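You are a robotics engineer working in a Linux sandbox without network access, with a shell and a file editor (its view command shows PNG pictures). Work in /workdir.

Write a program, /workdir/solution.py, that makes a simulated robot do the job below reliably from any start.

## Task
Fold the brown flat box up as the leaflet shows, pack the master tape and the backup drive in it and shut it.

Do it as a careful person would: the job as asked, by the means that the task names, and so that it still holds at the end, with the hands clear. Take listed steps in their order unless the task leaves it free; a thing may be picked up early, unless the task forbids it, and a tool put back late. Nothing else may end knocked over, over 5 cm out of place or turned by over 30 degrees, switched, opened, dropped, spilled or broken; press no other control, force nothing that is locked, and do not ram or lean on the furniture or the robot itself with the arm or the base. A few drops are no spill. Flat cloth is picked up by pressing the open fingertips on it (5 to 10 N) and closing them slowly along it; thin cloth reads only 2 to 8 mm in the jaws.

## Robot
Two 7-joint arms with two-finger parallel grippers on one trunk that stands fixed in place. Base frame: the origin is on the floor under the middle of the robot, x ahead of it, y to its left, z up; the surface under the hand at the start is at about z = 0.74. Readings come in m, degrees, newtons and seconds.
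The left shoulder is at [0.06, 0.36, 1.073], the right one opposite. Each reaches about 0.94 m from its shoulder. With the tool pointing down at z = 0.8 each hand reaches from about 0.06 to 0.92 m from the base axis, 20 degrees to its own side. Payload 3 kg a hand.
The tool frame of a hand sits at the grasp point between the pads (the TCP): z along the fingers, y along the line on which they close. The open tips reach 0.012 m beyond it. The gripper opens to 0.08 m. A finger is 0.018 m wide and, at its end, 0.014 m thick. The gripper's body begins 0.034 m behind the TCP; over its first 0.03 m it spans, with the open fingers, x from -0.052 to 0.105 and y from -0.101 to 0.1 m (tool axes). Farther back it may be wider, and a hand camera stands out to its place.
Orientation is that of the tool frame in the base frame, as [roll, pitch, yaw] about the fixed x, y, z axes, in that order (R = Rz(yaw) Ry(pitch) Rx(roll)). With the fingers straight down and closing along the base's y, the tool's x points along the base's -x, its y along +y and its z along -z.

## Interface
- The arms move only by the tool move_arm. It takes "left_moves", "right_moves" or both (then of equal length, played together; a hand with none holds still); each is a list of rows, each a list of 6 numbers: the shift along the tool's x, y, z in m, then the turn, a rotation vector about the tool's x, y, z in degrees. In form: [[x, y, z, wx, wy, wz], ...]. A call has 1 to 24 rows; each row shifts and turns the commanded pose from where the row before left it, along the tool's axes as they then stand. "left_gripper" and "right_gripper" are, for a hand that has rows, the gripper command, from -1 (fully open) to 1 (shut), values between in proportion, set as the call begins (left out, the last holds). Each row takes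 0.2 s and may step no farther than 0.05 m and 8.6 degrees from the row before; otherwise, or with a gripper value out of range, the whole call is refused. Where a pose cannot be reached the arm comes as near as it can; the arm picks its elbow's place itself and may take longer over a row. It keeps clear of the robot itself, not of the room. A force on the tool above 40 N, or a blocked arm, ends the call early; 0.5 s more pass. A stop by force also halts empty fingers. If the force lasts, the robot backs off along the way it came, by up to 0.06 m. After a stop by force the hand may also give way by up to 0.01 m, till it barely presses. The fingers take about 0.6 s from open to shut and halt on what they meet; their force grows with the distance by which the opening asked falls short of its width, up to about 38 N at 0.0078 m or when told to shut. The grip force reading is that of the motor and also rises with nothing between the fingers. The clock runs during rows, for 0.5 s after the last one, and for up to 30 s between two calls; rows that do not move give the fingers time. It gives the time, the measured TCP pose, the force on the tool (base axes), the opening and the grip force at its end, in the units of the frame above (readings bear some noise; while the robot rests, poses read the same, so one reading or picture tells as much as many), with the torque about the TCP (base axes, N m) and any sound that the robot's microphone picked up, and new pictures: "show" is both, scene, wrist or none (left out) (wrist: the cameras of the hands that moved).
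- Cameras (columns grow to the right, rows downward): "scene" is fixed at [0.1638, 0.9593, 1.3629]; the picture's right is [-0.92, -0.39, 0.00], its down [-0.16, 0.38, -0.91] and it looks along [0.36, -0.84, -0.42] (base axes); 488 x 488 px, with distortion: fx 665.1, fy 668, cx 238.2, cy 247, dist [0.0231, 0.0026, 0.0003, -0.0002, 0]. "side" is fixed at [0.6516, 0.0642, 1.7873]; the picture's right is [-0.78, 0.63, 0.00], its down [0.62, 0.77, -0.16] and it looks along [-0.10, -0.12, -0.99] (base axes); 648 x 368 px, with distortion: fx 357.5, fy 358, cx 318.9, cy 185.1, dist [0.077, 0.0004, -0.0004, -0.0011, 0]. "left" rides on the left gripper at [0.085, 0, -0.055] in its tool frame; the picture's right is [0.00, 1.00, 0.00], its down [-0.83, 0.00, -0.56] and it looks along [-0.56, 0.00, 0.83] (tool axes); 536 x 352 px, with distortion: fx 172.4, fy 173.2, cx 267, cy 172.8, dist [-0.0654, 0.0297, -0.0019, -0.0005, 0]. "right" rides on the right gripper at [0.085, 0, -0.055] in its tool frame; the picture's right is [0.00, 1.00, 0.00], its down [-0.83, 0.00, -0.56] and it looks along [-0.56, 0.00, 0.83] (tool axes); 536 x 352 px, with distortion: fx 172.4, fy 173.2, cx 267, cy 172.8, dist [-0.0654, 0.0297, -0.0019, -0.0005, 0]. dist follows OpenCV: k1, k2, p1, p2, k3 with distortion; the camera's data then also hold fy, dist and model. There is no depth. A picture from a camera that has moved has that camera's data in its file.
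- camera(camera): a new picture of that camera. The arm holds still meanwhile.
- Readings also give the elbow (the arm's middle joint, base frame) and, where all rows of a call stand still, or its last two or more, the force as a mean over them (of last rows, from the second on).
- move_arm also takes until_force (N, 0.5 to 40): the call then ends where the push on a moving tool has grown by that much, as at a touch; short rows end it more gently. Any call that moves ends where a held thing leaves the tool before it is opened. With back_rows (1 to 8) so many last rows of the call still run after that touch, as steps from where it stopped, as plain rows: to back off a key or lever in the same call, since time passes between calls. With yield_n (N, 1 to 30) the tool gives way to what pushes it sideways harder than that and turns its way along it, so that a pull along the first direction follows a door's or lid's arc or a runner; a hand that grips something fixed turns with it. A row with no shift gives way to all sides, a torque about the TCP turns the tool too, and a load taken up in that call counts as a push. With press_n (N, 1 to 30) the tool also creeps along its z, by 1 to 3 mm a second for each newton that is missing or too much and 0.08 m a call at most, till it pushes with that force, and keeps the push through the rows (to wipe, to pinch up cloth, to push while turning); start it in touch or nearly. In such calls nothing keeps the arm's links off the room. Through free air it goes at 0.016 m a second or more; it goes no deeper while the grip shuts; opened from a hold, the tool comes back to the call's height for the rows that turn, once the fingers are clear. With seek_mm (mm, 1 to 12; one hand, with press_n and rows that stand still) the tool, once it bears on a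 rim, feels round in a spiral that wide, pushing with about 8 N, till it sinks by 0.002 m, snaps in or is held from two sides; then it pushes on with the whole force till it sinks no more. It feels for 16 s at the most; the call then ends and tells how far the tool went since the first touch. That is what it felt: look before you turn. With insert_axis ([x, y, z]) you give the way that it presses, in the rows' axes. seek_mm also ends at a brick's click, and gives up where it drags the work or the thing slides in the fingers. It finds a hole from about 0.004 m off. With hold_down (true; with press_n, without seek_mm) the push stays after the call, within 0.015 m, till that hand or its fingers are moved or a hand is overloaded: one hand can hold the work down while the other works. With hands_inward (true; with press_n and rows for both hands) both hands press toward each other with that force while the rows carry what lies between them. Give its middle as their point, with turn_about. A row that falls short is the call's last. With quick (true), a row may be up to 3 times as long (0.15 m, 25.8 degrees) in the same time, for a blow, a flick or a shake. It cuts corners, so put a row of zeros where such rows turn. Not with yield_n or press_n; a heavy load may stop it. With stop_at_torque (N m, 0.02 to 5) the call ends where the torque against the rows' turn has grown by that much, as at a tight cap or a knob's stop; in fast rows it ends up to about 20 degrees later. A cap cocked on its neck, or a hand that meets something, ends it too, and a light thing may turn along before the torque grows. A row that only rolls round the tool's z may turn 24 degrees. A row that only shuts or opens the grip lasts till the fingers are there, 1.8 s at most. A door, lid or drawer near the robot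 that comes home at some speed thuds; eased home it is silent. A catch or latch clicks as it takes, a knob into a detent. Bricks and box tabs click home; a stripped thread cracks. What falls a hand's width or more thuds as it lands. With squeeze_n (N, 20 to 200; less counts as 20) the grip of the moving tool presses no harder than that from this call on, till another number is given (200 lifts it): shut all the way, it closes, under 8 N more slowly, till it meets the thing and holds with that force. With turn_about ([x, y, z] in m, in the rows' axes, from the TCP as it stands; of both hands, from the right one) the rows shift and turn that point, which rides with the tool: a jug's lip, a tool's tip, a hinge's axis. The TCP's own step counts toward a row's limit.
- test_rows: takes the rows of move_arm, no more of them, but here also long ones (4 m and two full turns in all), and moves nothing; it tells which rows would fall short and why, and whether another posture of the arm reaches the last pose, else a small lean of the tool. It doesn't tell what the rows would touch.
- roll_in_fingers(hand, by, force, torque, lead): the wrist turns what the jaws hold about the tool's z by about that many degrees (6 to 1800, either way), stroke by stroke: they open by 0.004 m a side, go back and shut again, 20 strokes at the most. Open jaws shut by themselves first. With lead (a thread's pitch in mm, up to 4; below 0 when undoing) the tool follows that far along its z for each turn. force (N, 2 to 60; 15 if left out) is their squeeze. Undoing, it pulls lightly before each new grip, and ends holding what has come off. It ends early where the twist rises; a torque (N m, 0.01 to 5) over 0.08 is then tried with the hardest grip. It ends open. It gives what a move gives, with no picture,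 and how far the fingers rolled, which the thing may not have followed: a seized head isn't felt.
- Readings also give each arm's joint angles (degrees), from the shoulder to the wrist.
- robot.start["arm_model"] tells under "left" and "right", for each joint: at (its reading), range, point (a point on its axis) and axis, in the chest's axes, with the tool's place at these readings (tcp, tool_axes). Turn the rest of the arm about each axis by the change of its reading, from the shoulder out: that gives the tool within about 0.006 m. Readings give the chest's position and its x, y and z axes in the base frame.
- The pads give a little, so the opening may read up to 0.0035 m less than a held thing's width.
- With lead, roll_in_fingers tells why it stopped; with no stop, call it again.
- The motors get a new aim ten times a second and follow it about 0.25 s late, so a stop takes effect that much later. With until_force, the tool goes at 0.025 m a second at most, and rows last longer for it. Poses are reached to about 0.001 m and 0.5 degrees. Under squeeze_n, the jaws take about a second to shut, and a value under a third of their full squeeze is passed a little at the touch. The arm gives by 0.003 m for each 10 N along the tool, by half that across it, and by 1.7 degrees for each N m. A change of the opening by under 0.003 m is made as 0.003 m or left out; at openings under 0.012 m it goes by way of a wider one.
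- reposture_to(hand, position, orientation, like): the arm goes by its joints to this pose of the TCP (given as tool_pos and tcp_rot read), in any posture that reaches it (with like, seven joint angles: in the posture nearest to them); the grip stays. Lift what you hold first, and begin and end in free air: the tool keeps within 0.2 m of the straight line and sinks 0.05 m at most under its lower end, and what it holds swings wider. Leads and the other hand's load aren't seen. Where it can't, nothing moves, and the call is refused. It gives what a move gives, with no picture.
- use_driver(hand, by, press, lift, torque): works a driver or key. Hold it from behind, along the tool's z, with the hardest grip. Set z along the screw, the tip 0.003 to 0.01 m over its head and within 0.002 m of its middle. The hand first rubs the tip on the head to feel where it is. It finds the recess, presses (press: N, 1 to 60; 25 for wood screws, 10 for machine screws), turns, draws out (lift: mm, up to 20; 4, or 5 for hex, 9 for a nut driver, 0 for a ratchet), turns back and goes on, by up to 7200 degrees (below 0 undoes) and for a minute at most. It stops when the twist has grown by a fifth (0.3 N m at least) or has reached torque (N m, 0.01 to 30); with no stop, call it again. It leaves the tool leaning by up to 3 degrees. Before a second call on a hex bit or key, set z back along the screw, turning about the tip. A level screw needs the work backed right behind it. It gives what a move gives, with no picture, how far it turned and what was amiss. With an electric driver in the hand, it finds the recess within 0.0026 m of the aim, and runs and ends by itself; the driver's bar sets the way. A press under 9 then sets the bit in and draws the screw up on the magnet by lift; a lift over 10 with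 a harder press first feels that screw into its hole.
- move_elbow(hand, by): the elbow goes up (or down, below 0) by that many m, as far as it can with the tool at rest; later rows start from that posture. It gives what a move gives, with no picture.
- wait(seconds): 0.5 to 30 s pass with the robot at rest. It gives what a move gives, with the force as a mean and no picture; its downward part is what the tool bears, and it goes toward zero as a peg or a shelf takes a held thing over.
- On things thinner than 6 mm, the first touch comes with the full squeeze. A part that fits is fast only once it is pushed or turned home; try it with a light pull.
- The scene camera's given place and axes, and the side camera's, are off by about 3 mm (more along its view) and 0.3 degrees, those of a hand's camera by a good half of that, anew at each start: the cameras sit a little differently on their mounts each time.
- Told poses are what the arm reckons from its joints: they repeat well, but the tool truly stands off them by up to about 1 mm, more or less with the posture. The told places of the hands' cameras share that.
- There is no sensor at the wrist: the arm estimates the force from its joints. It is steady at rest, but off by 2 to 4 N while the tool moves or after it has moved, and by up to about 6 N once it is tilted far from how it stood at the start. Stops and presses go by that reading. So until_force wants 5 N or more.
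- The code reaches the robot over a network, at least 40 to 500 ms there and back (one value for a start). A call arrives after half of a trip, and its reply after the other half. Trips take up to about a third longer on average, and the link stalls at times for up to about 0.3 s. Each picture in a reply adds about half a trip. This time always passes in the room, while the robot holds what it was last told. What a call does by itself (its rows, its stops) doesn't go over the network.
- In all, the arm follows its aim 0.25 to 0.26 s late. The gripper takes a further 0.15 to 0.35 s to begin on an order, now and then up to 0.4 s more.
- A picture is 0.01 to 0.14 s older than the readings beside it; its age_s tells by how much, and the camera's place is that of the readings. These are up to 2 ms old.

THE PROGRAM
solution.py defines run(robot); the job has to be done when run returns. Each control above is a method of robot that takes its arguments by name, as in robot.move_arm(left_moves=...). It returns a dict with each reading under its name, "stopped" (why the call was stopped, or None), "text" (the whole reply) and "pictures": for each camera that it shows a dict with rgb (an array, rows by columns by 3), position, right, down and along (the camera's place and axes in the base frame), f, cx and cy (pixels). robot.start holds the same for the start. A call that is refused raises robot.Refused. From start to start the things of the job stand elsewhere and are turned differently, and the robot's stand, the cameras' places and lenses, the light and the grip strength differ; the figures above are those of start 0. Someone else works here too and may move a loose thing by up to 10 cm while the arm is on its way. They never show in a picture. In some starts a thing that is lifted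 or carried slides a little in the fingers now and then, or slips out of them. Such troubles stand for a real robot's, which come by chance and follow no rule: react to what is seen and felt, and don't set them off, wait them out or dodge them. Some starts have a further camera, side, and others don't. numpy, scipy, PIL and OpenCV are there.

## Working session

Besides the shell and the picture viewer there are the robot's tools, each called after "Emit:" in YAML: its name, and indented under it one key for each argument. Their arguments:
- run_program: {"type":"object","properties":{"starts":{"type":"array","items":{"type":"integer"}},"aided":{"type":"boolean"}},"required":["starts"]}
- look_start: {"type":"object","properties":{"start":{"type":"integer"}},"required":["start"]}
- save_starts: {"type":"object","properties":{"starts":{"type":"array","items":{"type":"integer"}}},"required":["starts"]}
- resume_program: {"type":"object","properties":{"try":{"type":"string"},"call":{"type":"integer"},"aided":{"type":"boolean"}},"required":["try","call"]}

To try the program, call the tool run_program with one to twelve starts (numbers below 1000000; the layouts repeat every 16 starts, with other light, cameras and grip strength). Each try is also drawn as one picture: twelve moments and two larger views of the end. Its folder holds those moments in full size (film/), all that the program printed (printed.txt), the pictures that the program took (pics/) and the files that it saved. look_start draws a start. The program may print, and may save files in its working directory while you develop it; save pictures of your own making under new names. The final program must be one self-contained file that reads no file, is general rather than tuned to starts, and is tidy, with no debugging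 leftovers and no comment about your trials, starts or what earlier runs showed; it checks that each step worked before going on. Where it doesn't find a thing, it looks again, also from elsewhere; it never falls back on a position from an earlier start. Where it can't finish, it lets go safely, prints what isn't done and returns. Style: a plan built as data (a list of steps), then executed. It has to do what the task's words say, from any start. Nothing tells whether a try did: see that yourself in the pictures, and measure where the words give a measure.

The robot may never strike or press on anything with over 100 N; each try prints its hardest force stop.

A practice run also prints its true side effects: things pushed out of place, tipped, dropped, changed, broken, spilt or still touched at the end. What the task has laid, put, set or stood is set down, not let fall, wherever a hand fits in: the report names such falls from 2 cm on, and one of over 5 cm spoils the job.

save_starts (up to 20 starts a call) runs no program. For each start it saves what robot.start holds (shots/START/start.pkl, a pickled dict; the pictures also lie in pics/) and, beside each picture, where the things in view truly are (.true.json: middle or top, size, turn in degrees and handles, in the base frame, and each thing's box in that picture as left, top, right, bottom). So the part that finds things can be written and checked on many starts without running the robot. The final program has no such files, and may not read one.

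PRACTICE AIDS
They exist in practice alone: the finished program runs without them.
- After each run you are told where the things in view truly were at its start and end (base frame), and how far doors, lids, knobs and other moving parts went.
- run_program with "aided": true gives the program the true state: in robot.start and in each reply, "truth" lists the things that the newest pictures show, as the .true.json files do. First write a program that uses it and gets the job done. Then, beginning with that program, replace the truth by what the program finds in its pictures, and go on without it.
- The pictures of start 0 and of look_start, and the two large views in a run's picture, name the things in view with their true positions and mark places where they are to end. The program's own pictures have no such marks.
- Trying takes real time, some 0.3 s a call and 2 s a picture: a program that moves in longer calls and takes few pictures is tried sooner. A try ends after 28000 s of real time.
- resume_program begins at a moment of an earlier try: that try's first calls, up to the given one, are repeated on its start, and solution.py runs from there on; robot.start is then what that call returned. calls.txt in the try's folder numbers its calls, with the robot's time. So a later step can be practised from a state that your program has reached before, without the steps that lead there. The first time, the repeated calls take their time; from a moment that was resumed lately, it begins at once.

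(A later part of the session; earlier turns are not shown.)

```bash
cd /workdir/src; cat 3_room.py 4_arm.py
```

```text
# ---------------------------------------------------------------------------------------- the room

LEFT, RIGHT = 'left', 'right'
OTHER = {LEFT: RIGHT, RIGHT: LEFT}
SIDE = {LEFT: -1, RIGHT: 1}         # the box's x on the side of each hand
FACING = {LEFT: 70, RIGHT: 290}     # the middle of the facings that each wrist can turn to
HAND_BALLS = [(0, -78, -62, 30), (0, 78, -62, 30), (92, 0, -67, 20), (-38, 0, -65, 20),
              (0, 0, -150, 55), (0, 0, -210, 75)]  # the hand without its fingers: x, y, z and radius
LOW = 28            # things up to this height are low
HOVER = 130         # a hand travels this high over the box,
ALOFT = 330         # and this high over everything


def distances(taken):
    """The distance of each cell from the taken ones, negative inside them."""
    outside, inside = (cv2.distanceTransform(m.astype(np.uint8), cv2.DIST_L2, 5) for m in (~taken, taken))
    return np.clip(outside - inside, -200, 200) * CELL


def footprint(hulls, margin=0):
    cells = np.zeros(GRID.shape[:2], np.uint8)
    for hull in hulls:
        fill_hull(cells, (hull[:, 1::-1] - CORNER[::-1]) / CELL)
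    return distances(cells > 0) <= margin


class Needs:
    """The room that some work takes, in the frame of the thing that is worked on.

    `stances` are pairs of a hand and a pose, `outline` is the thing's own extent and `feet` are the
    points that need the table under them. `yaws` are the least and most that the thing may be turned, and
    `together` says that the two hands are there at the same time.
    """

    def __init__(self, stances=(), outline=(), feet=(), yaws=(-360, 360), together=False, shut=False):
        self.stances, self.feet, self.yaws, self.together = list(stances), np.reshape(feet, (-1, 2)), yaws, together
        hand = np.r_[[(0, side * (7 if shut else 47), 4, 11) for side in (-1, 1)], HAND_BALLS]
        balls = [np.c_[pose.p + hand[:, :3] @ pose.axes.T, hand[:, 3]] for _, pose in stances]
        self.balls = np.concatenate(balls + [np.array([(x, y, 0, 5) for x, y in outline]).reshape(-1, 4)])


def outline(thing, angles):
    """Points round the thing as it is seen from above, in its own frame."""
    points = np.concatenate(thing.hulls({**angles, 'x': 0, 'y': 0, 'yaw': 0, 'z': 0}))
    ring = cv2.convexHull(points[:, :2].astype(np.float32))[:, 0]
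    return np.concatenate([np.linspace(a, b, 1 + int(np.linalg.norm(b - a) / 30), endpoint=False)
                           for a, b in zip(ring, np.roll(ring, -1, 0))])


class Room:
    """The table's edge and what stands on the table, carved out of several views."""

    def __init__(self, views, box, goods, shoulders):
        self.shoulders = shoulders
        free = np.zeros((2, *GRID.shape[:2]), bool)
        for view in views:
            clear = cv2.erode(np.uint8(view.bare), np.ones((3, 3)))
            blank = np.zeros_like(clear)
            for hull in box.hulls(box.state):
                fill_hull(blank, view.pixels(hull))
            for level, (height, image) in enumerate(((0, clear), (45, clear | cv2.dilate(blank, np.ones((5, 5)))))):
                free[level] |= view.sample(np.float32(image * ~view.blank), grid_at(height)) > 0.5
        table = GRID[cv2.erode(free[0].astype(np.uint8), np.ones((9, 9))) > 0]
        self.edge, self.wall = np.percentile(table, 0.3, axis=0) - 4 * CELL
        free[0] |= footprint(box.hulls(box.state), 8) | footprint([t.hulls(t.state)[0] for t in goods], 12)
        free[0] |= (GRID[..., 0] < self.edge + 12) & (GRID[..., 0] > 190) & (GRID[..., 1] > self.wall)
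        self.fixed_low, self.fixed_tall = (cv2.morphologyEx(np.uint8(taken), cv2.MORPH_OPEN, np.ones((2, 2))) > 0
                                           for taken in (~free[0], ~free[0] & ~free[1]))
        self.mind()

    def mind(self, low=False, tall=False):
        """From now on, keep clear of these cells too."""
        self.low, self.tall = distances(self.fixed_low | low | tall), distances(self.fixed_tall | tall)

    @staticmethod
    def read(cells, points):
        index = np.clip(np.round((points[..., :2] - CORNER) / CELL), 0, np.subtract(cells.shape, 1)).astype(int)
        return cells[index[..., 0], index[..., 1]]

    def margins(self, needs, places):
        """For each place (x, y, yaw), what is to spare: from low things, tall things, the edge, in reach."""
        c, s = cos(places[:, 2:]), sin(places[:, 2:])

        def spread(points):
            x, y = np.reshape(points, (-1, np.shape(points)[-1])).T[:2]
            return np.stack([places[:, :1] + c * x - s * y, places[:, 1:2] + s * x + c * y], -1)

        def turn(direction):
            return np.c_[spread(direction)[:, 0] - places[:, :2], np.full(len(places), direction[2])]

        balls, bottom, radius = spread(needs.balls), needs.balls[:, 2] - needs.balls[:, 3], needs.balls[:, 3]
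        tall = [self.read(self.tall, balls) - radius - 12]
        reach, arms = [10 + 4 * (np.ptp(needs.yaws) / 2 - abs(wrap(places[:, 2] - np.mean(needs.yaws))))], []
        for hand, pose in needs.stances:
            back, shoulder = turn(-pose.axes[:, 2]), self.shoulders[hand]
            flange = turn(pose.p) + places * (1, 1, 0) + 207 * back
            line = flange - shoulder
            span = np.linalg.norm(line - 88 * unit(line - back * (line * back).sum(1)[:, None]), axis=1)
            facing = FACING[hand] + wrap(places[:, 2] + tool_angles(pose.axes, 0)[0] - FACING[hand])
            roll = facing - 180 - np.degrees(np.arctan2(line[:, 1], line[:, 0])) - 50 * SIDE[hand]
            reach += [700 - span, span - 240, 2 * (152 - abs(roll))]
            elbow = -0.6 * line + 170 * SIDE[hand] * unit(np.cross(line, UP)) + 150 * UP
            wrist = flange + 88 * unit(elbow - back * (elbow * back).sum(1)[:, None])
            tall.append(self.read(self.tall, wrist) - 50)
            arms.append((hand, flange, wrist, unit(flange + elbow - wrist)))
        for (hand, _, wrist, forearm), (other, flange, _, _) in itertools.permutations(arms, 2):
            if hand != other and needs.together:
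                reach += [np.linalg.norm((wrist + forearm * d - flange)[:, :2], axis=1) - 175 for d in (0, 70, 140)]
        kinds = ((self.read(self.low, balls) - radius - 8)[:, bottom < LOW], np.column_stack(tall),
                 spread(needs.feet)[..., 0] - self.edge - 12, np.column_stack(reach))
        return np.stack([kind.min(1, initial=99) for kind in kinds], 1)

    def places(self, yaws):
        return np.array(list(itertools.product(np.arange(self.edge - 30, 850, 10), range(-400, 560, 10), yaws)))

    def route(self, needs, start, goal, pivot=(0, 0, 0), care=(1, 1, 1, 1), turnable=None):
        """The three legs of a way: straight to where there is room to turn, round `pivot`, straight to the goal.

        `care` weighs the four margins. `turnable` gives a further margin for the places of the turn.
        """
        turning = turned(start, pivot, np.linspace(0, goal[2] - start[2], 13))
        direct = (goal - turning[-1])[:2]
        spots = [(0, 0), direct, *(direct / 2 + list(itertools.product(range(-160, 161, 32), repeat=2)))]
        turning = turning + np.array([(x, y, 0) for x, y in spots])[:, None]
        legs = np.linspace(start, turning[:, 0], 8, axis=1), turning, np.linspace(turning[:, -1], goal, 8, axis=1)
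        ways = np.concatenate(legs, 1)
        risks = (np.maximum(12 - self.margins(needs, ways.reshape(-1, 3)), 0) ** 2 @ care).reshape(len(ways), -1)
        if turnable:
            risks[:, 8:21] += 10 * np.maximum(12 - turnable(turning.reshape(-1, 3)), 0).reshape(len(ways), -1) ** 2
        costs = (np.linalg.norm(np.diff(ways, axis=1) * (1, 1, 3), axis=2) * (1 + risks[:, 1:] / 30)).sum(1)
        costs[0] = 0.8 * costs[0] - 30
        return [leg[costs.argmin()] for leg in legs]


def turned(place, pivot, angles):
    """The places that a thing passes as it turns by these angles round one of its points."""
    yaws = place[2] + angles
    return np.c_[place[:2] + ((rotation(UP * place[2]) - rotation(np.outer(yaws, UP))) @ pivot)[:, :2], yaws]


def without_halts(legs):
    way = np.concatenate(legs)
    return way[np.linalg.norm(np.diff(way, axis=0, append=np.inf), axis=1) > 0.01]


# ---------------------------------------------------------------------------------------- the arms

TABLE_HEIGHT = 740


class Arm:
    """The joints of one arm, for choosing a posture that keeps it off the other arm and off the room's wall."""

    def __init__(self, start, name):
        model, chest = start['arm_model'][name], vec(*start['chest axes']).T
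        origin = vec(*start['chest position']) - UP * TABLE_HEIGHT / 1000
        self.side, self.at = -SIDE[name], vec(*model['at'])
        self.least, self.most = vec(*model['range']).T + [[8], [-8]]
        self.points = (vec(*model['point']) @ chest.T + origin) * 1000
        self.axes = unit(vec(*model['axis']) @ chest.T)
        self.tool = Pose((chest @ model['tcp'] + origin) * 1000, chest @ vec(*model['tool_axes']).T)

    def forward(self, joints):
        """The tool's pose, and a point on the axis of each joint."""
        axes, shift, points = np.eye(3), np.zeros(3), []
        for turn, point in zip(rotation(self.axes * (joints - self.at)[:, None]), self.points):
            points.append(axes @ point + shift)
            axes, shift = axes @ turn, shift + axes @ (point - turn @ point)
        return Pose(axes @ self.tool.p + shift, axes @ self.tool.axes), points

    def swing(self, joints):
        """How far the elbow is swung outward from its highest place, and its distance from the robot's middle."""
        shoulder, _, _, elbow, wrist, _, _ = self.forward(joints)[1]
        line, upper = unit(wrist - shoulder), elbow - shoulder
        level = unit(np.cross(UP, line))
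        return math.degrees(math.atan2(self.side * upper @ level, upper @ np.cross(line, level))), self.side * elbow[1]

    def posture(self, pose, wide=False):
        """The joints for this pose; if `wide`, with the elbow swung outward to leave room for the other arm."""
        upper = np.interp(self.side * pose.p[1], (0, 300), (55, 15))

        def misses(joints):
            tool, (angle, width) = self.forward(joints)[0], self.swing(joints)
            turn = Rotation.from_matrix(tool.axes.T @ pose.axes).as_rotvec(degrees=True)
            return np.r_[tool.p - pose.p, 3 * turn, (max(angle - 48, (width - 480) / 4) if wide else joints[2] - upper) / 10]

        roll = self.side * (tool_angles(pose.axes, 180 - 110 * self.side)[0] - 180) + 70
        least = np.where(wide & np.isin(range(7), (1, 5)), 10, self.least)
        guess = np.clip(vec(-10, 35, upper, 115, -40, 55, roll), least + 1, self.most - 1)
        return least_squares(misses, guess, bounds=(least, self.most), max_nfev=60).x


class Link:
    """The line to the robot, with its last reply and the clicks heard so far."""

    def __init__(self, robot):
        self.robot, self.last, self.clicks = robot, robot.start, 0

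    def call(self, control, **arguments):
        try:
            reply = getattr(self.robot, control)(**arguments)
        except self.robot.Refused as refusal:
            raise Trouble(f'{control} was refused: {refusal}') from refusal
        self.last = {**self.last, **reply}
        self.clicks += sum(line.count('click') for line in reply['text'].splitlines() if 'heard' in line)
        return reply


class Hand:
    """One hand, moved by poses in the robot's frame. `aim` is the pose that it was last sent to."""

    def __init__(self, link, name):
        self.link, self.name = link, name
        self.arm, self.lens = Arm(link.last, name), Lens()
        self.offset = UP * TABLE_HEIGHT  # what the arm's own reckoning adds to a place
        self.aim = self.pose
        self.astray = False  # whether a row fell short, so that the arm's own aim is not known

    def reading(self, key):
        return self.link.last[f'{self.name}_{key}']

    @property
    def pose(self):
        return Pose(vec(*self.reading('tool_pos')) * 1000 - self.offset,
                    Rotation.from_euler('xyz', self.reading('tcp_rot'), degrees=True).as_matrix())

    @property
    def opening(self):
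        return self.reading('grip_width') * 1000

    def view(self):
        picture = self.link.call('camera', camera=self.name)['pictures'][self.name]
        picture = {**picture, 'position': vec(*picture['position']) * 1000 - self.offset}
        return View(picture, self.lens, self.pose, self.opening)

    def correct(self, error):
        """Take account of the hand's places having been reckoned too great by this much."""
        self.offset = self.offset + error
        self.aim = Pose(self.aim.p - error, self.aim.axes)

    def send(self, rows, jaws=None, **options):
        """One call of move_arm; says whether it was stopped. Only a stop that was asked for is no trouble."""
        options[f'{self.name}_moves'] = rows
        if jaws is not None:
            options[f'{self.name}_gripper'] = float(np.clip(1 - jaws / 40, -1, 1))
        if 'press_n' in options:
            options['insert_axis'] = (-self.aim.axes[2]).tolist()
        reply = self.link.call('move_arm', **options)
        stopped, self.astray = reply['stopped'], self.astray or 'out of reach' in reply['text']
        if stopped or 'press_n' in options:
            self.aim = self.pose
        if stopped and 'until_force' not in options:
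            raise (Slipped if 'left the tool' in stopped else Trouble)(f'the {self.name} hand {stopped}')
        return bool(stopped)

    def rows(self, poses, step=40, turn=7.5):
        """Rows of at most `step` and `turn` that lead through the poses."""
        rows, at = [], self.aim
        for pose in poses:
            a, b = (np.r_[q.p, tool_angles(q.axes, FACING[self.name])] for q in (at, pose))
            count = max(np.linalg.norm((b - a)[:3]) / step, np.linalg.norm((b - a)[3:]) / turn)
            for value in np.linspace(a, b, max(1, math.ceil(count - 1e-6)) + 1)[1:]:
                to = Pose(value[:3], tool_axes(value[3], value[4:]))
                rows.append(np.r_[at.axes.T @ (to.p - at.p) / 1000,
                                  Rotation.from_matrix(at.axes.T @ to.axes).as_rotvec(degrees=True)].tolist())
                at = to
        return rows

    def go(self, *poses, step=40, turn=7.5, **options):
        """Pass through the poses; says whether the hand stopped at a touch."""
        rows = self.rows(poses, step, turn)
        for first in range(0, len(rows), 24):
            if self.send(rows[first:first + 24], **options):
                return True
        self.aim = self.pose if 'press_n' in options else poses[-1]
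        if np.linalg.norm(self.pose.p - poses[-1].p) > 18:
            self.aim = self.pose
            raise Trouble(f'the {self.name} hand fell short')
        return False

    def move(self, *poses, **options):
        """Go through free air, and make up for what the hand is off at the end."""
        if self.astray:
            self.aim, self.astray = self.pose, False
        self.go(*poses, **options)
        twist = Rotation.from_matrix(self.pose.axes.T @ self.aim.axes).magnitude()
        if np.linalg.norm(self.pose.p - self.aim.p) > 1.5 or math.degrees(twist) > 1:
            self.aim = self.pose
            self.go(poses[-1])

    def shift(self, by, **options):
        return self.go(Pose(self.aim.p + by, self.aim.axes), **options)

    def fly(self, pose, wide=False):
        """Go to the pose by the joints, so that the arm arrives in a known posture."""
        joints = self.arm.posture(pose, wide and pose.p[2] < 200)
        if np.linalg.norm(self.arm.forward(joints)[0].p - pose.p) > 20:
            raise Trouble(f'the {self.name} hand cannot reach its place')
        try:
            stopped = self.link.call(
                'reposture_to', hand=self.name, position=((pose.p + self.offset) / 1000).tolist(),
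                orientation=Rotation.from_matrix(pose.axes).as_euler('xyz', degrees=True).tolist(),
                like=joints.tolist())['stopped']
        except Trouble:
            return self.move(pose, step=20)
        self.aim = self.pose if stopped else pose
        if stopped:
            raise Trouble(f'the {self.name} hand {stopped}')

    def stay(self, rows, jaws=None, **options):
        self.send([[0] * 6] * rows, jaws, **options)

    def open(self, width):
        """Bring the empty jaws to this width."""
        for _ in range(4):
            if abs(self.opening - width) < 3:
                return
            self.stay(2, width, squeeze_n=200)
        if abs(self.opening - width) >= 3:
            raise Trouble(f'the {self.name} jaws are held up')

    def grasp(self, squeeze):
        """Shut the jaws until they stand still, and give their opening."""
        self.stay(3, 0, squeeze_n=squeeze)
        for _ in range(4):
            before = self.opening
            self.stay(1)
            if before - self.opening < 0.5:
                break
        return self.opening

    def touch(self, depth=16):
        """Sink until the hand meets something."""
        if not self.shift(-UP * depth, step=3, until_force=6):
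            raise Trouble(f'the {self.name} hand met nothing')

    def bear(self, force):
        """Lean on what is under the hand with this force."""
        for _ in range(6):
            missing = force - self.reading('force')[2]
            if abs(missing) < 2:
                return
            self.shift(-UP * np.clip(missing / 3.3, -6, 6), step=2)
```

```bash
cd /workdir/src; cat 5_job.py
```

```text
# ----------------------------------------------------------------------------------- the workplace

SURE = 0.5  # the share of its edges that a view has to bear out for a thing to count as found
SURVEY = [{LEFT: stance((350, 230, 370), 180), RIGHT: stance((350, -230, 370), 180)},
          {LEFT: stance((620, 240, 340), 90), RIGHT: stance((620, -200, 340), 270)},
          {LEFT: stance((520, 330, 340), 140), RIGHT: stance((450, -380, 340), 230)},
          {LEFT: stance((700, 150, 340), 30), RIGHT: stance((700, -150, 340), 330)}]
HOME = {LEFT: stance((380, 420, ALOFT), 90), RIGHT: stance((380, -420, ALOFT), 270)}
LID_VIEW = stance((-150, 60, 260), 180)  # in the box's frame
PIVOT = (0, 57, 0)  # the middle of the blank
WORK_PLACES = np.array(list(itertools.product(range(340, 701, 12), range(-200, 161, 12), range(-125, -34, 5))))


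class Job:
    """The two hands, the things and what is known of them."""

    def __init__(self, robot):
        self.link = Link(robot)
        self.hands = {name: Hand(self.link, name) for name in (LEFT, RIGHT)}
        self.box, self.goods = new_box(), {name: new_goods(name) for name in GOODS}
        self.room, self.lane, self.carrier = None, False, None

    def lid_hulls(self):
        """The back wall and the lid, if they stand high."""
        hulls = list(itertools.compress(self.box.hulls(self.box.state), self.box.hanging_on(['back wall'])))
        return hulls if max(hull[:, 2].max() for hull in hulls) > 70 else []

    def in_box(self, thing):
        x, y, _ = self.box.frame.local(Pose(thing.frame.origin, np.eye(3))).p
        return self.box.state['left side'] > 45 and abs(x) < 80 and abs(y) < 70

    # Getting about

    def rise(self, hand, height=HOVER):
        if hand.aim.p[2] < height - 2:
            hand.move(raised(hand.aim, height))

    def travel(self, hand, pose, wide=False):
        """Take the hand to a pose in free air, high enough to clear what lies on the way."""
        if np.linalg.norm(hand.aim.p - pose.p) < 25 and np.trace(hand.aim.axes.T @ pose.axes) > 2.98:
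            return hand.move(pose) if np.linalg.norm(hand.aim.p - pose.p) > 3 else None
        tight = not self.room or self.lid_hulls()
        tight = tight or self.room.read(self.room.tall, np.linspace(hand.aim.p, pose.p, 12)).min() < 170
        height = ALOFT if tight else HOVER
        self.rise(hand)
        if hand.aim.p[2] < height - 20:
            self.climb(hand, raised(hand.aim, height))
        hand.fly(raised(pose, max(pose.p[2], height)), wide)
        if hand.aim.p[2] > pose.p[2] + 1:
            self.climb(hand, pose, wide)

    def climb(self, hand, pose, wide=False):
        """Go up or down: straight beside the raised lid, elsewhere by the joints."""
        x, y, _ = self.box.frame.local(pose).p
        if not self.room or self.lid_hulls() and y > 30 and abs(x) < 250:
            hand.move(pose)
        else:
            hand.fly(pose, wide)

    def go_home(self, name):
        self.travel(self.hands[name], HOME[name])

    def stage(self, poses):
        """Bring these hands to these poses in the box's frame, and a hand that has none out of the way."""
        poses = {name: self.box.frame(pose) for name, pose in poses.items()}
        for name in sorted(self.hands, key=lambda name: -self.hands[name].aim.p[0]):
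            hand, rival = self.hands[name], OTHER[name]
            way = np.linspace(self.hands[rival].aim.p, poses.get(rival, HOME[rival]).p, 12)[:, None, :2]
            arm = hand.aim.p + np.outer((0, 100, 200), unit(hand.arm.points[0] - hand.aim.p))
            crossing = (np.linalg.norm(way - arm[:, :2], axis=2) < (185, 130, 130)).any()
            if name not in poses or crossing and np.linalg.norm(way[-1] - way[0]) > 25:
                self.go_home(name)
        for name in sorted(poses, key=lambda name: poses[name].p[0]):
            self.travel(self.hands[name], poses[name], wide=True)
        return [self.hands[name] for name in poses]

    def let_go(self):
        """Put down what is carried, open the jaws and draw both hands back."""
        for hand in self.hands.values():
            hand.aim = hand.pose
            with suppress(Trouble):
                if self.carrier is hand:
                    hand.touch(hand.aim.p[2])
            with suppress(Trouble):
                if hand.aim.p[2] < HOVER - 10:
                    hand.shift(UP * 4, step=2, jaws=hand.opening + 12, squeeze_n=200)
                    hand.shift(-hand.aim.axes[:, 2] * 50, step=10)
        self.carrier = None
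        for name, hand in sorted(self.hands.items(), key=lambda item: -item[1].aim.p[0]):
            try:
                self.go_home(name)
            except Trouble:
                with suppress(Trouble):
                    hand.shift(vec(0, -120 * SIDE[name], 0), step=20)
                    self.go_home(name)

    # Looking

    def believe(self, thing, views, creases=None, radius=120, turn=24):
        """Take over what the views show of a thing, if they show it well."""
        inside = thing is not self.box and self.in_box(thing)
        thing.state['z'] = 3 * inside
        state, share = recognise(thing, views, creases, radius, turn, CARD if inside else TABLE)
        if share > SURE:
            thing.state = state
        return share > SURE

    def survey(self, things, creases=None, rounds=1):
        """Look at the table from high up, from more and more places, until these things are found."""
        views = []
        for count, poses in enumerate(SURVEY, 1):
            for name, pose in poses.items():
                self.travel(self.hands[name], pose)
            views += [hand.view() for hand in self.hands.values()]
            if count >= rounds and all(self.believe(t, views, creases, 900, 180) for t in things):
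                return views
            if count > rounds:
                views = views[2:]
        raise Trouble('not found: ' + ', '.join(thing.name for thing in things))

    def look(self, hand, creases=None):
        """Find the box, and the angles of these creases, from where the hand is, or else from high up."""
        if not self.believe(self.box, [hand.view()], creases):
            self.survey([self.box], creases)
            return False
        return True

    def inspect(self, name, creases=None, y=35):
        """Look down on the whole box, to see how these creases have come out."""
        view = stance((10 * SIDE[name], y, 170), 90 - 90 * SIDE[name])
        if self.lid_hulls() or 'lid' in (creases or {}):
            name, view = LEFT, LID_VIEW
        hand, = self.stage({name: view})
        hand.open(0)
        self.look(hand, creases=creases)

    def approach(self, poses):
        """Stage the hands, and look until the box is seen to be where they expect it."""
        for _ in range(4):
            before, hands = self.box.place, self.stage(poses)
            if self.look(hands[0]) and np.linalg.norm((self.box.place - before) * (1, 1, 3)) < 25:
                return (self.box.frame, *hands)
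        raise Trouble('the box does not stay where it is')

    # Finding room

    def itinerary(self, needs):
        """A place for the box at each of the coming steps: room to work, near the middle, and few moves."""
        places, move = np.r_[[self.box.place], WORK_PLACES], 25
        awkward = ((places[:, 1] + 20) / 80) ** 2 + (wrap(places[:, 2] + 90) / 28) ** 2
        ahead = [np.zeros(len(places))]
        for need in needs[::-1]:
            risk = (np.maximum(10 - self.room.margins(need, places), 0) ** 2).sum(1) / 10
            ahead.insert(0, risk + awkward + np.minimum(ahead[0], ahead[0].min() + move))
        here, stops, flat = 0, [], not self.walls()
        for cost in ahead[:-1]:
            turn = abs(wrap(places[:, 2] - places[here, 2]))
            cost = cost + np.linalg.norm(places[:, :2] - places[here, :2], axis=1) / 30 + move * (flat & (turn > 4))
            here, flat = (cost + move * (np.arange(len(places)) != here)).argmin(), False
            stops.append(places[here])
        return stops

    def make_room(self, needs):
        """Slide the box to where there is room for the work ahead."""
        loose = [thing for thing in self.goods.values() if not self.in_box(thing)]
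        self.room.mind(low=footprint([thing.hulls(thing.state)[0] for thing in loose], 15))
        for _ in range(8):
            goal = self.itinerary(needs)[0]
            if np.array_equal(goal, self.box.place):
                return
            self.slide(goal)
        raise Trouble('the box does not get to a place with room')

    def route(self, goal):
        """The box's way to the goal. To turn the flat blank takes room for two hands beside it."""
        turn, shape = wrap(goal[2] - self.box.place[2]), outline(self.box, self.box.state)
        goal, sense = vec(*goal[:2], self.box.place[2] + turn), np.sign(turn)
        needs = Needs([(name, wall_grip(self.box, name)) for name in self.walls()[:1]], shape, [(0, 10), (0, 90)])
        if self.walls():
            return self.room.route(needs, self.box.place, goal, PIVOT)
        return self.room.route(needs, self.box.place, goal, PIVOT,
                               turnable=lambda places: np.max([spare for spare, _ in self.couples(places, sense)], 0))

    def couples(self, places, sense):
        """Both ways for the hands to turn the blank at these places: the room to spare, and where they push."""
        points = [places * (1, 1, 0) + rotation(np.outer(places[:, 2], UP)) @ post for _, post in couple(sense)]
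        for names in ((LEFT, RIGHT), (RIGHT, LEFT)):
            paths = dict(zip(names, points))
            spare = [self.room.margins(Needs([(name, Pose(UP * 13, HOME[name].axes))], shut=True), path * (1, 1, 0))
                     for name, path in paths.items()]
            yield np.c_[(*spare, paths[LEFT][:, 1] - paths[RIGHT][:, 1] + 60)].min(1), paths

    def walls(self):
        return [name for name in self.hands if self.box.state[f'{name} side'] > 45]

    def slide(self, goal):
        """Take the box to the goal by a side wall. The flat blank is taken over one leg of its way."""
        there, turning, onward = legs = self.route(goal)
        if self.walls():
            hand = self.drag(without_halts(legs), [(name, wall_grip(self.box, name)) for name in self.walls()])
        elif np.linalg.norm(there[-1] - there[0]) < 10 and abs(turning[-1, 2] - turning[0, 2]) > 4:
            hand = self.turn_blank(turning)
        else:
            way = there if np.linalg.norm(there[-1] - there[0]) >= 10 else onward * (1, 1, 0) + UP * there[0, 2]
            grips = [(name, stance((0, 40, 3), facing)) for facing in (-90, 90) for name in self.hands]
            hand = self.drag(way, grips)
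        self.rise(hand)
        self.inspect(hand.name)

    def drag(self, way, grips):
        """Move the box with a wall in the jaws, or with the fingertips pressed on its base."""
        def ease(grip):
            return np.minimum(self.room.margins(Needs([grip]), way).min(0), (15, 15, 15, 99)) @ (3, 3, 3, 1)

        name, grip = max(grips, key=ease)
        frame, hand = self.approach({name: raised(grip, HOVER)})
        if np.linalg.norm(self.box.place[:2] - way[0, :2]) > 20:
            return hand
        if self.walls():
            clamp(hand, frame(grip))
            hand.go(*[Frame(*place)(grip) for place in way], step=15, turn=4)
            hand.open(44)
        else:
            land(hand, frame(grip), 80, 10)
            hand.go(raised(Frame(*way[-1])(grip), hand.aim.p[2]), step=8, press_n=10)
        self.box.state.update(zip(('x', 'y', 'yaw'), way[-1]))
        return hand

    def turn_blank(self, turning):
        """Two fingers push on opposite edges of the flat blank, as far round as the arms can follow."""
        before, start, turn = self.box.place, self.box.frame, turning[-1, 2] - turning[0, 2]
        sense = np.sign(turn)
        places = turned(before, PIVOT, sense * np.arange(0, abs(turn) + 8, 6)[:24])
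        options = [(np.append(spare > -8, False).argmin(), paths) for spare, paths in self.couples(places, sense)]
        count, paths = max(options, key=lambda option: option[0])
        if count < 3:
            raise Trouble('the blank cannot be reached from two sides')
        poses = {name: [stance(point, 180 + 90 * SIDE[name]) for point in path[:count]] for name, path in paths.items()}
        hands = self.approach({name: start.local(raised(way[0], HOVER)) for name, way in poses.items()})[1:]
        if np.linalg.norm(self.box.place - before) > 8:
            return hands[0]
        for hand, (spot, _) in zip(hands, couple(sense)):
            feel(hand, stance(start.origin + start.axes @ spot, 180 + 90 * SIDE[hand.name]), 0)
            hand.move(raised(hand.aim, 25), raised(poses[hand.name][0], 25), poses[hand.name][0])
        try:
            rows = {hand.name: hand.rows(poses[hand.name][1:]) for hand in hands}
            self.hands[LEFT].send(rows[LEFT], right_moves=rows[RIGHT])
        finally:
            for hand in hands:
                hand.aim = hand.pose
        self.box.state.update(zip(('x', 'y', 'yaw'), places[count - 1] - UP * 4 * sense))
        self.rise(hands[1])
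        return hands[0]


def couple(sense):
    """For each of two fingers that turn the blank this way: a spot on the card and its place beside it."""
    return [((-108 * sense, -60, 3), (-152 * sense, -75, 0.8)), ((95 * sense, 190, 3), (139 * sense, 190, 0.8))]


def wall_grip(box, name):
    """A grip on a side wall that keeps the hand clear of the front wall or else of the lid."""
    return side_grip(SIDE[name], -38, 30, 25) if box.state['front wall'] > 80 else side_grip(SIDE[name], 42)


def side_grip(side, y, lean=22, height=17):
    """The jaws astride a side wall, the wrist leaning towards the nearer end of the box."""
    return stance((86.5 * side, y, height), 90 * np.sign(y), (0, lean * np.sign(y)))


def clamp(hand, pose):
    hand.open(44)
    hand.move(raised(pose, max(hand.aim.p[2], pose.p[2])), pose)
    if not 0.8 < hand.grasp(200) < 7:
        raise Trouble(f'the {hand.name} hand has no wall in its jaws')


def land(hand, pose, opening, force):
    """Put the fingertips down at a pose and lean on them."""
    hand.open(opening)
    hand.move(raised(pose, hand.aim.p[2]), raised(pose, pose.p[2] + 8))
    hand.touch()
    hand.bear(force)


def feel(hand, pose, opening):
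    """Touch the blank, to learn at what height the hand's arm reckons the table to be."""
    land(hand, pose, opening, 12)
    hand.correct(UP * (hand.pose.p[2] - pose.p[2] + 0.3))
```

```bash
cd /workdir/src; head -c 29000 6_act.py
```

```text
# ----------------------------------------------------------------------------------------- actions

class Action:
    """Something to do. It names the poses that take the most room and the angles that it is to leave."""
    stances = ()    # pairs of a hand and a pose in the box's frame
    feet = ()       # points of the box's frame that need the table under them
    yaws = (-125, -60)  # how the box may be turned
    together = True  # whether the two hands work at the same time
    goal = {}       # crease: (least, most)
    doubts = {}     # the same for where a try may leave the creases
    hand, viewpoint, finished = LEFT, 35, False

    def check(self, job):
        if self.doubts:
            job.inspect(self.hand, self.doubts, self.viewpoint)

    def done(self, job):
        if self.goal:
            return all(least <= job.box.state[name] <= most for name, (least, most) in self.goal.items())
        return self.finished


class Survey(Action):
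    """Find the blank, the goods, the table's edge and everything that has to be kept clear of."""

    def run(self, job):
        things = [job.box, *job.goods.values()]
        for hand in job.hands.values():
            hand.open(80)
            job.rise(hand, ALOFT + 40)
        for thing in things:
            thing.state.update(x=550, y=0)
        views = job.survey(things, rounds=2)
        shoulders = {name: hand.arm.points[0] for name, hand in job.hands.items()}
        job.room = Room(views, job.box, job.goods.values(), shoulders)
        self.finished = True


class FeelTable(Action):
    """Let a hand learn the table's height where the box is going to be folded."""

    def __init__(self, hand):
        self.hand, self.grip = hand, stance((0, 0, 3), -90)
        self.stances, self.feet = [(hand, self.grip)], [(0, 0)]

    def run(self, job):
        frame, hand = job.approach({self.hand: raised(self.grip, HOVER)})
        feel(hand, frame(self.grip), 80)
        job.rise(hand)
        self.finished = True


class Calibrate(Action):
    """Each hand sees the flat blank from two opposite sides.

    That tells how its camera sits on its mount, and how far the two arms' reckonings are apart.
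    """
    poses = [stance((0, -20, 150), -90), stance((0, 110, 150), 90)]
    stances, together = list(itertools.product((LEFT, RIGHT), poses)), False

    def run(self, job):
        box, everything, places = job.box, job.box.hanging_on(['base']), []
        for name, hand in job.hands.items():
            views = [job.approach({name: pose})[1].view() for pose in self.poses]
            hand.lens.mount = np.zeros(6)
            state = fit(box, box.state, views, {'x': 10, 'y': 10, 'yaw': 5}, everything, (8, 5, 3, 2), lens=hand.lens)
            if any(support(box, state, [view], everything) @ (1, -SURE) < 0 for view in views):
                hand.lens.mount = np.zeros(6)
                raise Trouble('the views of the blank do not agree')
            box.state = state
            places.append(box.frame.origin)
        self.finished = np.linalg.norm(places[0] - places[1]) < 8
        if self.finished:
            job.hands[LEFT].correct(places[0] - places[1])


class Crease(Action):
    """Fold a panel far beyond its angle with the shut fingers, so that it springs back to about that.

    The fingers work at `along` on the crease and go round to the angle `peak`, where they press with
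    `press`. The other hand holds the blank at `hold`.
    """
    leaves = {}     # the angles at which other creases end up
    firmness = 11   # the least push on the edge of a panel that is to be lifted
    rising = ((18, 0), (36, 0), (54, 0))    # the panel's angle and the hand's lean while it is lifted

    def __init__(self, hand, name, along, goal, hold, peak, press=0, depth=None):
        self.hand, self.name, self.along, self.goal, self.doubts = hand, name, along, {name: goal}, {name: (0, 125)}
        self.hold, self.peak, self.press, panel = hold, peak, press, PANELS[name]
        self.facing, self.out, self.hinge = panel.out, heading(panel.out), panel.hinge
        self.depth = depth or (np.array(panel.outline) @ self.out[:2]).max() - self.hinge
        self.view = self.toe(self.depth + 6, HOVER - 12)
        self.stances = [(hand, self.view), (hand, self.toe(self.depth + 6, 7)), (hand, self.arc(peak)), (OTHER[hand], hold)]
        self.feet = [self.toe(self.depth - 25, 0).p[:2], hold.p[:2]]

    def toe(self, beyond, z, lean=15):
        point = self.out * (self.hinge + beyond) + abs(heading(self.facing + 90)) * self.along + UP * z
        return stance(point, self.facing, self.out * lean, TOE)

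    def arc(self, angle):
        """The fingers behind the panel, and from 140 degrees on on top of its edge."""
        radius = self.depth - np.interp(angle, (100, 125, 140), (9, 6, 0))
        return self.toe(radius * cos(angle) + 1.5 * sin(angle) - np.interp(angle, (125, 140), (0, 6)),
                        1.5 + radius * sin(angle) - 1.5 * cos(angle), np.interp(angle, (100, 150), (15, 0)))

    def lift(self, frame, hand):
        """Nothing gets under a flat panel: push on its edge and take it up by friction, before it creeps off."""
        radius, further = self.depth - 6, 0
        for _ in range(4):
            hand.move(*[frame(self.toe(self.depth + 7, z, 0)) for z in (30, 8, 4, 2, 0.8)])
            for _ in range(2):
                hand.go(*[frame(self.toe(radius - further, z, 0)) for z in (0.5, -0.5, -1.5, -2.5)], step=6)
                push = hand.reading('force') @ frame.axes @ self.out
                if push > self.firmness:
                    break
                further += min((self.firmness + 3 - push) / 2, 4) * (further < 8)
            hand.go(*[frame(self.toe(radius * cos(a) + 1.5 * sin(a) - further, radius * sin(a), lean))
                      for a, lean in self.rising])
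            push = hand.reading('force') @ frame.axes @ self.out
            hand.go(frame(self.toe(self.depth + 8, 44, 0)), step=15)
            if push > 5:
                return

    def fold(self, frame, hand):
        depth, clear = self.depth, min(75, 0.56 * self.peak - 18)
        hand.move(frame(self.toe(depth + 7, 30, 8)), frame(self.toe(depth + 7, 4, 8)))
        path = [self.toe(depth - 4, 4, 8), self.toe(0.73 * depth, 0.68 * depth - 8)]
        path += [self.arc(angle) for angle in [*np.arange(50, self.peak - 5, 15), self.peak]]
        hand.go(*map(frame, path), step=7)
        if self.press:
            hand.stay(10, press_n=self.press)
        path = [self.arc(angle) for angle in [*np.arange(self.peak - 15, clear, -15), clear]]
        hand.go(*map(frame, path + [self.toe(depth * cos(clear) + 8, depth + 14)]), step=8)

    def run(self, job):
        frame, hand, holder = job.approach({self.hand: self.view, OTHER[self.hand]: raised(self.hold, HOVER)})
        hand.open(0)
        land(holder, frame(self.hold), 80, 27)
        if job.box.state[self.name] < 14:
            self.lift(frame, hand)
        self.fold(frame, hand)
        hand.move(frame(self.view))
        job.rise(holder)
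        job.box.state.update(self.leaves)

    def check(self, job):
        super().check(job)
        if self.done(job):
            job.box.state.update(self.leaves)


def holding(x, y, facing, lean=12):
    """The open fingertips on the flat blank, the wrist leaning towards `facing`."""
    return stance((x, y, 3), facing, heading(facing) * lean, HEEL)


class FoldSide(Crease):
    """Fold up a side wall. On the way down its ears meet the blank, and stay bent back."""

    def __init__(self, hand):
        hold = holding(-58 * SIDE[hand], 22, 90 + 90 * SIDE[hand])
        super().__init__(hand, f'{hand} side', -25, (76, 106), hold, 158, 26)
        self.leaves = {f'{hand} {end} ear': -39 for end in ('front', 'back')}


class TurnEar(Action):
    """Swing an ear into the box, beyond square, while the other hand holds the opposite wall."""

    def __init__(self, hand, end):
        self.name, self.hand, self.side, self.end = f'{hand} {end} ear', hand, SIDE[hand], -1 if end == 'front' else 1
        self.goal, self.doubts, self.viewpoint = {self.name: (72, 110)}, {self.name: (-39, 120)}, -35 * self.end
        self.grip = side_grip(-self.side, -42 * self.end)
        self.view = stance((60 * self.side, 135 * self.end, HOVER), 90 * self.end)
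        self.stances = [(hand, self.push(-50, 10)), (hand, self.push(168)), (hand, self.view), (OTHER[hand], self.grip)]
        self.feet = [(0, 10)]

    def push(self, angle, gap=0, z=24):
        radius, back = 34 - 2 * self.end, 1.5 + 14.5 * abs(cos(angle)) + 9 * abs(sin(angle)) + gap
        x, y = 86.5 - radius * sin(angle) + back * cos(angle), 73 + radius * cos(angle) + back * sin(angle)
        return stance((x * self.side, y * self.end, z), 90 * self.end, (0, 10 * self.end))

    def run(self, job):
        frame, hand, holder = job.approach({self.hand: self.view, OTHER[self.hand]: raised(self.grip, HOVER)})
        hand.open(0)
        clamp(holder, frame(self.grip))
        hand.move(frame(self.push(-50, 10, 80)), frame(self.push(-50, 10)))
        hand.go(*[frame(self.push(angle)) for angle in (-50, -25, 0, 22, 45, 68, 90, 112, 135, 168)], step=8)
        hand.go(*[frame(self.push(angle)) for angle in (135, 112, 90, 75)], frame(self.push(75, z=75)), step=12)
        hand.move(frame(self.view))
        holder.open(44)
        job.rise(holder)


FRONT_VIEW = stance((45, -125, HOVER), 0)


class BendInnerWall(Crease):
    """Crease the inner wall. Bearing on its edge for longer keeps the wall's narrow top on the table."""
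    rising = ((18, 0), (36, 0), (54, -7), (68, -14), (80, -20))
    firmness, leaves = 14, {'wall top': 9}

    def __init__(self):
        super().__init__(RIGHT, 'inner wall', 0, (58, 110), holding(-9, 115, 180), 170)


class RaiseFront(Crease):
    """Raise the front wall half way, with the inner wall on it, so that the jaws can straddle the two."""
    viewpoint = -125

    def __init__(self):
        super().__init__(RIGHT, 'front wall', 0, (28, 70), holding(-9, 115, 180), 88, depth=51)
        self.doubts = {'front wall': (0, 50), 'inner wall': (70, 90)}


class LockFront(Action):
    """Pinch the inner wall down over the ears and press the wall's top until the tabs click home."""
    goal = {'front wall': (82, 97)}
    hand, viewpoint, doubts = RIGHT, -125, {'front wall': (35, 90), 'wall top': (40, 88)}
    feet, yaws, clicks = [(-50, -80), (45, -73)], (-100, -72), 0
    hold, thumb = stance((-40, 97, 3), 180), stance((-50, -73, 52), 180, (-15, 0))

    def __init__(self):
        self.stances = [(RIGHT, self.finger(-130, z, 36)) for z in (15, HOVER - 30)]
        self.stances += [(RIGHT, self.wall(87, 45)), (RIGHT, self.wall(87, 0)), (LEFT, self.hold), (LEFT, self.thumb)]

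    @staticmethod
    def finger(y, z, lean, opening=62):
        """The right hand with the tip of its outer finger at this place."""
        return stance((45, y, z), 0, (0, -lean), (0, opening / 2, 12))

    def wall(self, angle, lean, opening=62, radius=33):
        return self.finger(-76.5 - radius * cos(angle) - 1.5 * sin(angle),
                           1.5 + radius * sin(angle) - 1.5 * cos(angle), lean, opening)

    def pinch(self, frame, hand):
        """The outer finger raises the front wall; the inner one sweeps the inner wall down towards it."""
        hand.move(frame(self.finger(-130, HOVER - 30, 36)), frame(self.finger(-130, 15, 36)))
        path = [self.finger(-103, 16, 36)] + [self.wall(*a) for a in ((55, 38), (70, 41), (87, 45))]
        hand.go(*map(frame, path), step=7)
        for lean, opening, radius in ((45, 54, 34), (43, 47, 35), (38, 40, 35), (20, 34, 32), (6, 27, 27),
                                      (0, 20, 22), (0, 13, 17)):
            with suppress(Slipped):
                hand.go(frame(self.wall(87, lean, opening, radius)), step=2.5, turn=4, jaws=opening)
        with suppress(Slipped):
            hand.go(frame(stance((45, -73, 19), 0)), step=3, jaws=0, squeeze_n=20)
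        hand.stay(4)

    def run(self, job):
        frame, hand, holder = job.approach({RIGHT: FRONT_VIEW, LEFT: raised(self.hold, HOVER)})
        hand.open(62)
        land(holder, frame(self.hold), 80, 27)
        self.pinch(frame, hand)
        job.rise(holder, 110)
        holder.move(frame(raised(self.thumb, 110)), jaws=0)
        land(holder, frame(self.thumb), 0, 30)
        earlier = job.link.clicks - self.clicks
        hand.stay(4, 14)
        hand.go(frame(stance((45, -73, 12), 0)), step=3)
        for force in (32, 34, 35, 35, 35):  # the squeeze brings the tabs over their slots; they sink as it eases
            holder.bear(force)
            hand.stay(5, 0, squeeze_n=200)
            hand.stay(4, 14)
            self.clicks = job.link.clicks - earlier
            if self.clicks >= 2:
                break
        holder.move(frame(raised(self.thumb, 90)), frame(stance((-150, 0, HOVER), 180)))
        hand.stay(4, 30)
        hand.move(raised(hand.aim, 90), frame(FRONT_VIEW))
        job.box.state.update({'front wall': 89, 'wall top': 88, 'inner wall': 92})

    def done(self, job):
        return self.clicks >= 2 and super().done(job)


def on_lid(wall, lid, along, off):
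    """The y and z of a point that lies `along` the lid and `off` its inner face, at these two angles."""
    slope = wall + lid
    return (76.5 + 43 * cos(wall) + along * cos(slope) - off * sin(slope),
            1.5 + 43 * sin(wall) + along * sin(slope) + off * cos(slope))


class RaiseLid(Action):
    """Take the lid by its left wing and swing the back wall upright. Both spring back half way."""
    goal = {'back wall': (24, 70), 'lid': (10, 60)}
    doubts, feet = {'back wall': (0, 55), 'lid': (0, 45)}, [(0, 10), (0, 190)]
    grip = side_grip(1, -38, 30, 25)

    def __init__(self):
        self.stances = [(LEFT, self.wing(0, 0)), (LEFT, self.wing(88, 17)), (RIGHT, self.grip),
                        (RIGHT, raised(self.grip, HOVER))]

    @staticmethod
    def wing(wall, lid):
        return stance((-80.5, *on_lid(wall, lid, 70, 20)), 90, (0, -0.48 * (wall + lid)), (0, 0, 0))

    def run(self, job):
        now = job.box.state['back wall'], job.box.state['lid']
        waiting = Pose(self.wing(*now).p - self.wing(*now).axes[:, 2] * 110, self.wing(*now).axes)
        frame, hand, holder = job.approach({LEFT: waiting, RIGHT: raised(self.grip, HOVER)})
        hand.open(36)
        clamp(holder, frame(self.grip))
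        hand.move(frame(waiting), frame(self.wing(*now)))
        if not 0.8 < hand.grasp(20) < 7:
            raise Trouble('the wing is not in the jaws')
        path = [a for a in ((2, 10), (5, 22), (10, 35), (18, 45), (30, 47)) if sum(a) > sum(now)]
        path += [(45, 45), (58, 38), (70, 30), (80, 23), (88, 17), (75, 29), (60, 44), (45, 60), (46, 48), (47, 38)]
        hand.go(*[frame(self.wing(*a)) for a in path], step=12)
        job.box.state.update({'back wall': 42, 'lid': 26})
        hand.open(36)
        hand.shift(-hand.aim.axes[:, 2] * 60 - frame.axes[:, 0] * 8, step=15)
        hand.shift(-frame.axes[:, 0] * 60)
        holder.open(44)
        job.rise(holder)


class Carry(Action):
    """Take one of the goods somewhere, with the hand on whose side it lies."""

    def __init__(self, name):
        self.name, self.size = name, GOODS[name]

    def take(self, job):
        """Grasp the thing across its width, where the fingers have most room; gives the grip."""
        thing, width = job.goods[self.name], self.size.width
        if not job.in_box(thing):
            self.hand = LEFT if thing.place[1] > min(job.box.place[1], 0) - 60 else RIGHT
        hand = job.hands[self.hand]
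        others = [other.hulls(other.state)[0] for other in job.goods.values() if other is not thing]
        job.room.mind(low=footprint(others), tall=footprint(job.lid_hulls()))
        job.go_home(OTHER[self.hand])
        for _ in range(4):
            before = thing.place
            grips = [stance((x, 0, 4), facing) for facing in (0, 180) for x in (0, -10, 10, -18, 18)]
            grip = max(grips, key=lambda g: np.minimum(job.room.margins(Needs([(self.hand, g)]), thing.place[None]),
                                                       (0, 20, 0, 99)).sum() - abs(g.p[0]) / 3)
            job.travel(hand, thing.frame(raised(grip, HOVER)))
            hand.open(80)
            if not job.believe(thing, [hand.view()], turn=30):
                job.survey([thing])
            elif np.linalg.norm((thing.place - before) * (1, 1, 1)) < 12:
                break
        else:
            raise Trouble(f'the {self.name} does not stay where it is')
        hand.open(width + (7 if job.in_box(thing) else 14))
        hand.move(thing.frame(raised(grip, HOVER)), thing.frame(raised(grip, grip.p[2] + 24)))
        if hand.go(thing.frame(grip), step=4, until_force=7) and hand.pose.p[2] > grip.p[2] + 7:
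            raise Trouble(f'a finger came down on something beside the {self.name}')
        if abs(hand.grasp(30) - width) > 4:
            raise Trouble(f'the {self.name} is not in the jaws')
        job.carrier = hand
        return grip

    def bring(self, job, grip, goal, floor):
        """Carry the thing no higher than the way demands, and set it down on `floor`."""
        thing, hand = job.goods[self.name], job.hands[self.hand]
        needs = Needs([(self.hand, grip)], outline(thing, {}))
        before, after = (tool_angles(Frame(*place)(grip).axes, FACING[self.hand])[0] for place in (thing.place, goal))
        goal = vec(*goal[:2], thing.place[2] + after - before)
        way = without_halts(job.room.route(needs, thing.place, goal, care=(0.3, 1, 1, 1)))
        low = LOW if job.room.margins(needs, way)[:, 0].min() < 0 else 14
        heights = np.interp(np.linalg.norm(way[:, :2] - job.box.place[:2], axis=1), (180, 220), (52 if job.walls() else low, low))
        poses = [Frame(*place, height)(grip) for place, height in zip(way, heights)]
        with suppress(Slipped):
            hand.move(*poses, raised(poses[-1], floor + grip.p[2] + 8), step=25, turn=6)
            hand.shift(-UP * 11, step=3, until_force=6)
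        nearest = np.argmin([np.linalg.norm((pose.p - hand.pose.p)[:2]) for pose in poses])
        thing.state.update(zip(('x', 'y', 'yaw'), way[nearest]))
        held, job.carrier = hand.opening > self.size.width - 6, None
        hand.stay(4, self.size.width + 7, squeeze_n=200)
        if not held:
            print(f'  the {self.name} slipped out')
        return held

    def check(self, job):
        thing, hand = job.goods[self.name], job.hands[self.hand]
        job.rise(hand)
        hand.open(80)
        if not job.believe(thing, [hand.view()], radius=40):
            job.survey([thing])


class Clear(Carry):
    """Move one of the goods out of the lane in which the box is going to be folded."""
    spot = np.inf

    def done(self, job):
        thing = job.goods[self.name]
        return np.linalg.norm(thing.place[:2] - self.spot) < 15 or not (job.lane & footprint(thing.hulls(thing.state))).any()

    def run(self, job):
        thing, grip = job.goods[self.name], self.take(job)
        others = [other.hulls(other.state)[0] for other in job.goods.values() if other is not thing]
        job.room.mind(low=footprint(others, 10) | job.lane)
        facings = np.arange(0, 181, 30) * -SIDE[self.hand]
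        places = job.room.places(facings - tool_angles(grip.axes, 90)[0])
        places = places[(places[:, 1] - job.box.place[1]) * SIDE[self.hand] < 0]
        ring = outline(thing, {})
        margins = job.room.margins(Needs([(self.hand, grip)], ring, ring), places).min(1)
        way = np.linalg.norm(places[:, :2] - thing.place[:2], axis=1)
        goal = places[(np.minimum(margins, 20) - way / 50 - 4 * abs(cos(places[:, 2]))).argmax()]
        job.room.mind(low=footprint(others))
        self.spot = goal[:2]
        self.bring(job, grip, goal, 0)


class Pack(Carry):
    """Lay one of the goods on the base at `x`; then push it on to `rest` to make room for the other."""
    feet = [(-75, -60), (75, -60), (0, 60)]

    def __init__(self, name, x, rest):
        super().__init__(name)
        self.x, self.rest = x, rest
        self.stances, self.yaws = [(LEFT, stance((x, 0, 7), -90))], Shut.yaws

    def done(self, job):
        thing = job.goods[self.name]
        corners = (thing.hulls(thing.state)[0] - job.box.frame.origin) @ job.box.frame.axes
        return (abs(corners[:, :2] - (0, 2)) < (77, 63)).all() and abs(corners[:, 0].mean() - self.rest) < 7

    def run(self, job):
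        job.approach({LEFT: LID_VIEW})
        grip = self.take(job)
        thing, hand, frame = job.goods[self.name], job.hands[self.hand], job.box.frame
        facing = tool_angles(grip.axes, 90)[0]
        goal = vec(*frame(stance((self.x, 0, 0), 0)).p[:2], job.box.state['yaw'] - 90 - facing)
        if self.bring(job, grip, goal, 3) and self.rest != self.x:
            start, end = (x + self.size.width / 2 + 14.5 for x in (self.x + 6, self.rest))
            job.rise(hand, 75)
            hand.open(0)
            hand.move(frame(stance((start, 0, 63), -90)), frame(stance((start, 0, 8), -90)))
            hand.go(*[frame(stance((x, 0, 8), -90)) for x in (end, end + 6)], step=5)
            thing.state.update(zip('xy', frame(stance((self.rest, 0, 0), 0)).p))


class Shut(Action):
    """Push the back wall up and the lid over, tuck the flap in behind the front wall and press the lid home.

    The left fingers stand behind the back wall and the hand's body bows over onto the lid. The right
    fingers stop the box from sliding, and then tuck the flap.
    """
    goal = {'back wall': (85, 95), 'lid': (86, 96)}
    doubts = {'back wall': (35, 90), 'lid': (15, 90)}
    feet, yaws = [(-75, -50), (75, -50), (0, 60)], (-110, -35)

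    def __init__(self):
        self.stances = [(LEFT, self.start(30, 18)), (LEFT, self.behind(90, 41, -27)),
                        (RIGHT, raised(self.before(-110, 80), HOVER)), (RIGHT, self.before(-90, 30))]

    @staticmethod
    def behind(wall, reach, lean, gap=0):
        y, z = on_lid(wall, 0, 0, 0)
        return stance((0, y + 2 + gap, z), 90, (0, lean), (-9, 0, 12 - reach))

    def start(self, wall, lid):
        return self.behind(wall, 10, 28, max(25, on_lid(wall, lid, 143, 0)[0] - on_lid(wall, 0, 0, 0)[0] + 28))

    @staticmethod
    def before(y, z):
        return stance((0, y, z), -90, (0, -38), TOE)

    def run(self, job):
        job.approach({LEFT: LID_VIEW})
        wall = job.box.state['back wall']
        start = self.start(wall, job.box.state['lid'])
        frame, stop, hand = job.approach({RIGHT: raised(self.before(-110, 80), HOVER), LEFT: raised(start, 240)})
        stop.open(60)
        hand.open(0)
        stop.move(frame(self.before(-90, 80)), frame(self.before(-90, 30)))
        stop.go(frame(self.before(-78.5, 30)), step=4)
        hand.move(frame(raised(start, 240)), frame(start), step=25)
        hand.go(frame(self.behind(wall, 10, 28, 10)), step=15)
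        path = ((wall + 5, 10, 28), (58, 10, 26), (70, 12, 20), (85, 15, 5, -1), (90, 20, 0, -2), (90, 32, -15, -3))
        hand.go(*[frame(self.behind(*a)) for a in path if a[0] > wall], step=5, turn=3)
        stop.go(frame(self.before(-96, 30)), frame(self.before(-96, 72)), step=10)
        stop.go(*[frame(self.before(*a)) for a in ((-82, 72), (-76, 67.5), (-69, 63.5), (-62.5, 62.5))], step=3)
        hand.go(frame(self.behind(90, 35.5, -19.5, -3)), step=2, turn=1)
        stop.go(frame(self.before(-85, 66)), frame(self.before(-110, 80)), step=6)
        hand.go(frame(self.behind(90, 40.5, -26.3, -3)), step=2, turn=1.5)
        hand.go(*[frame(self.behind(*a)) for a in ((90, 35, -19, -3), (90, 30, -12, 6), (90, 20, 0, 30))], step=4)
        job.box.state.update({'back wall': 90, 'lid': 90, 'flap': 88})
```

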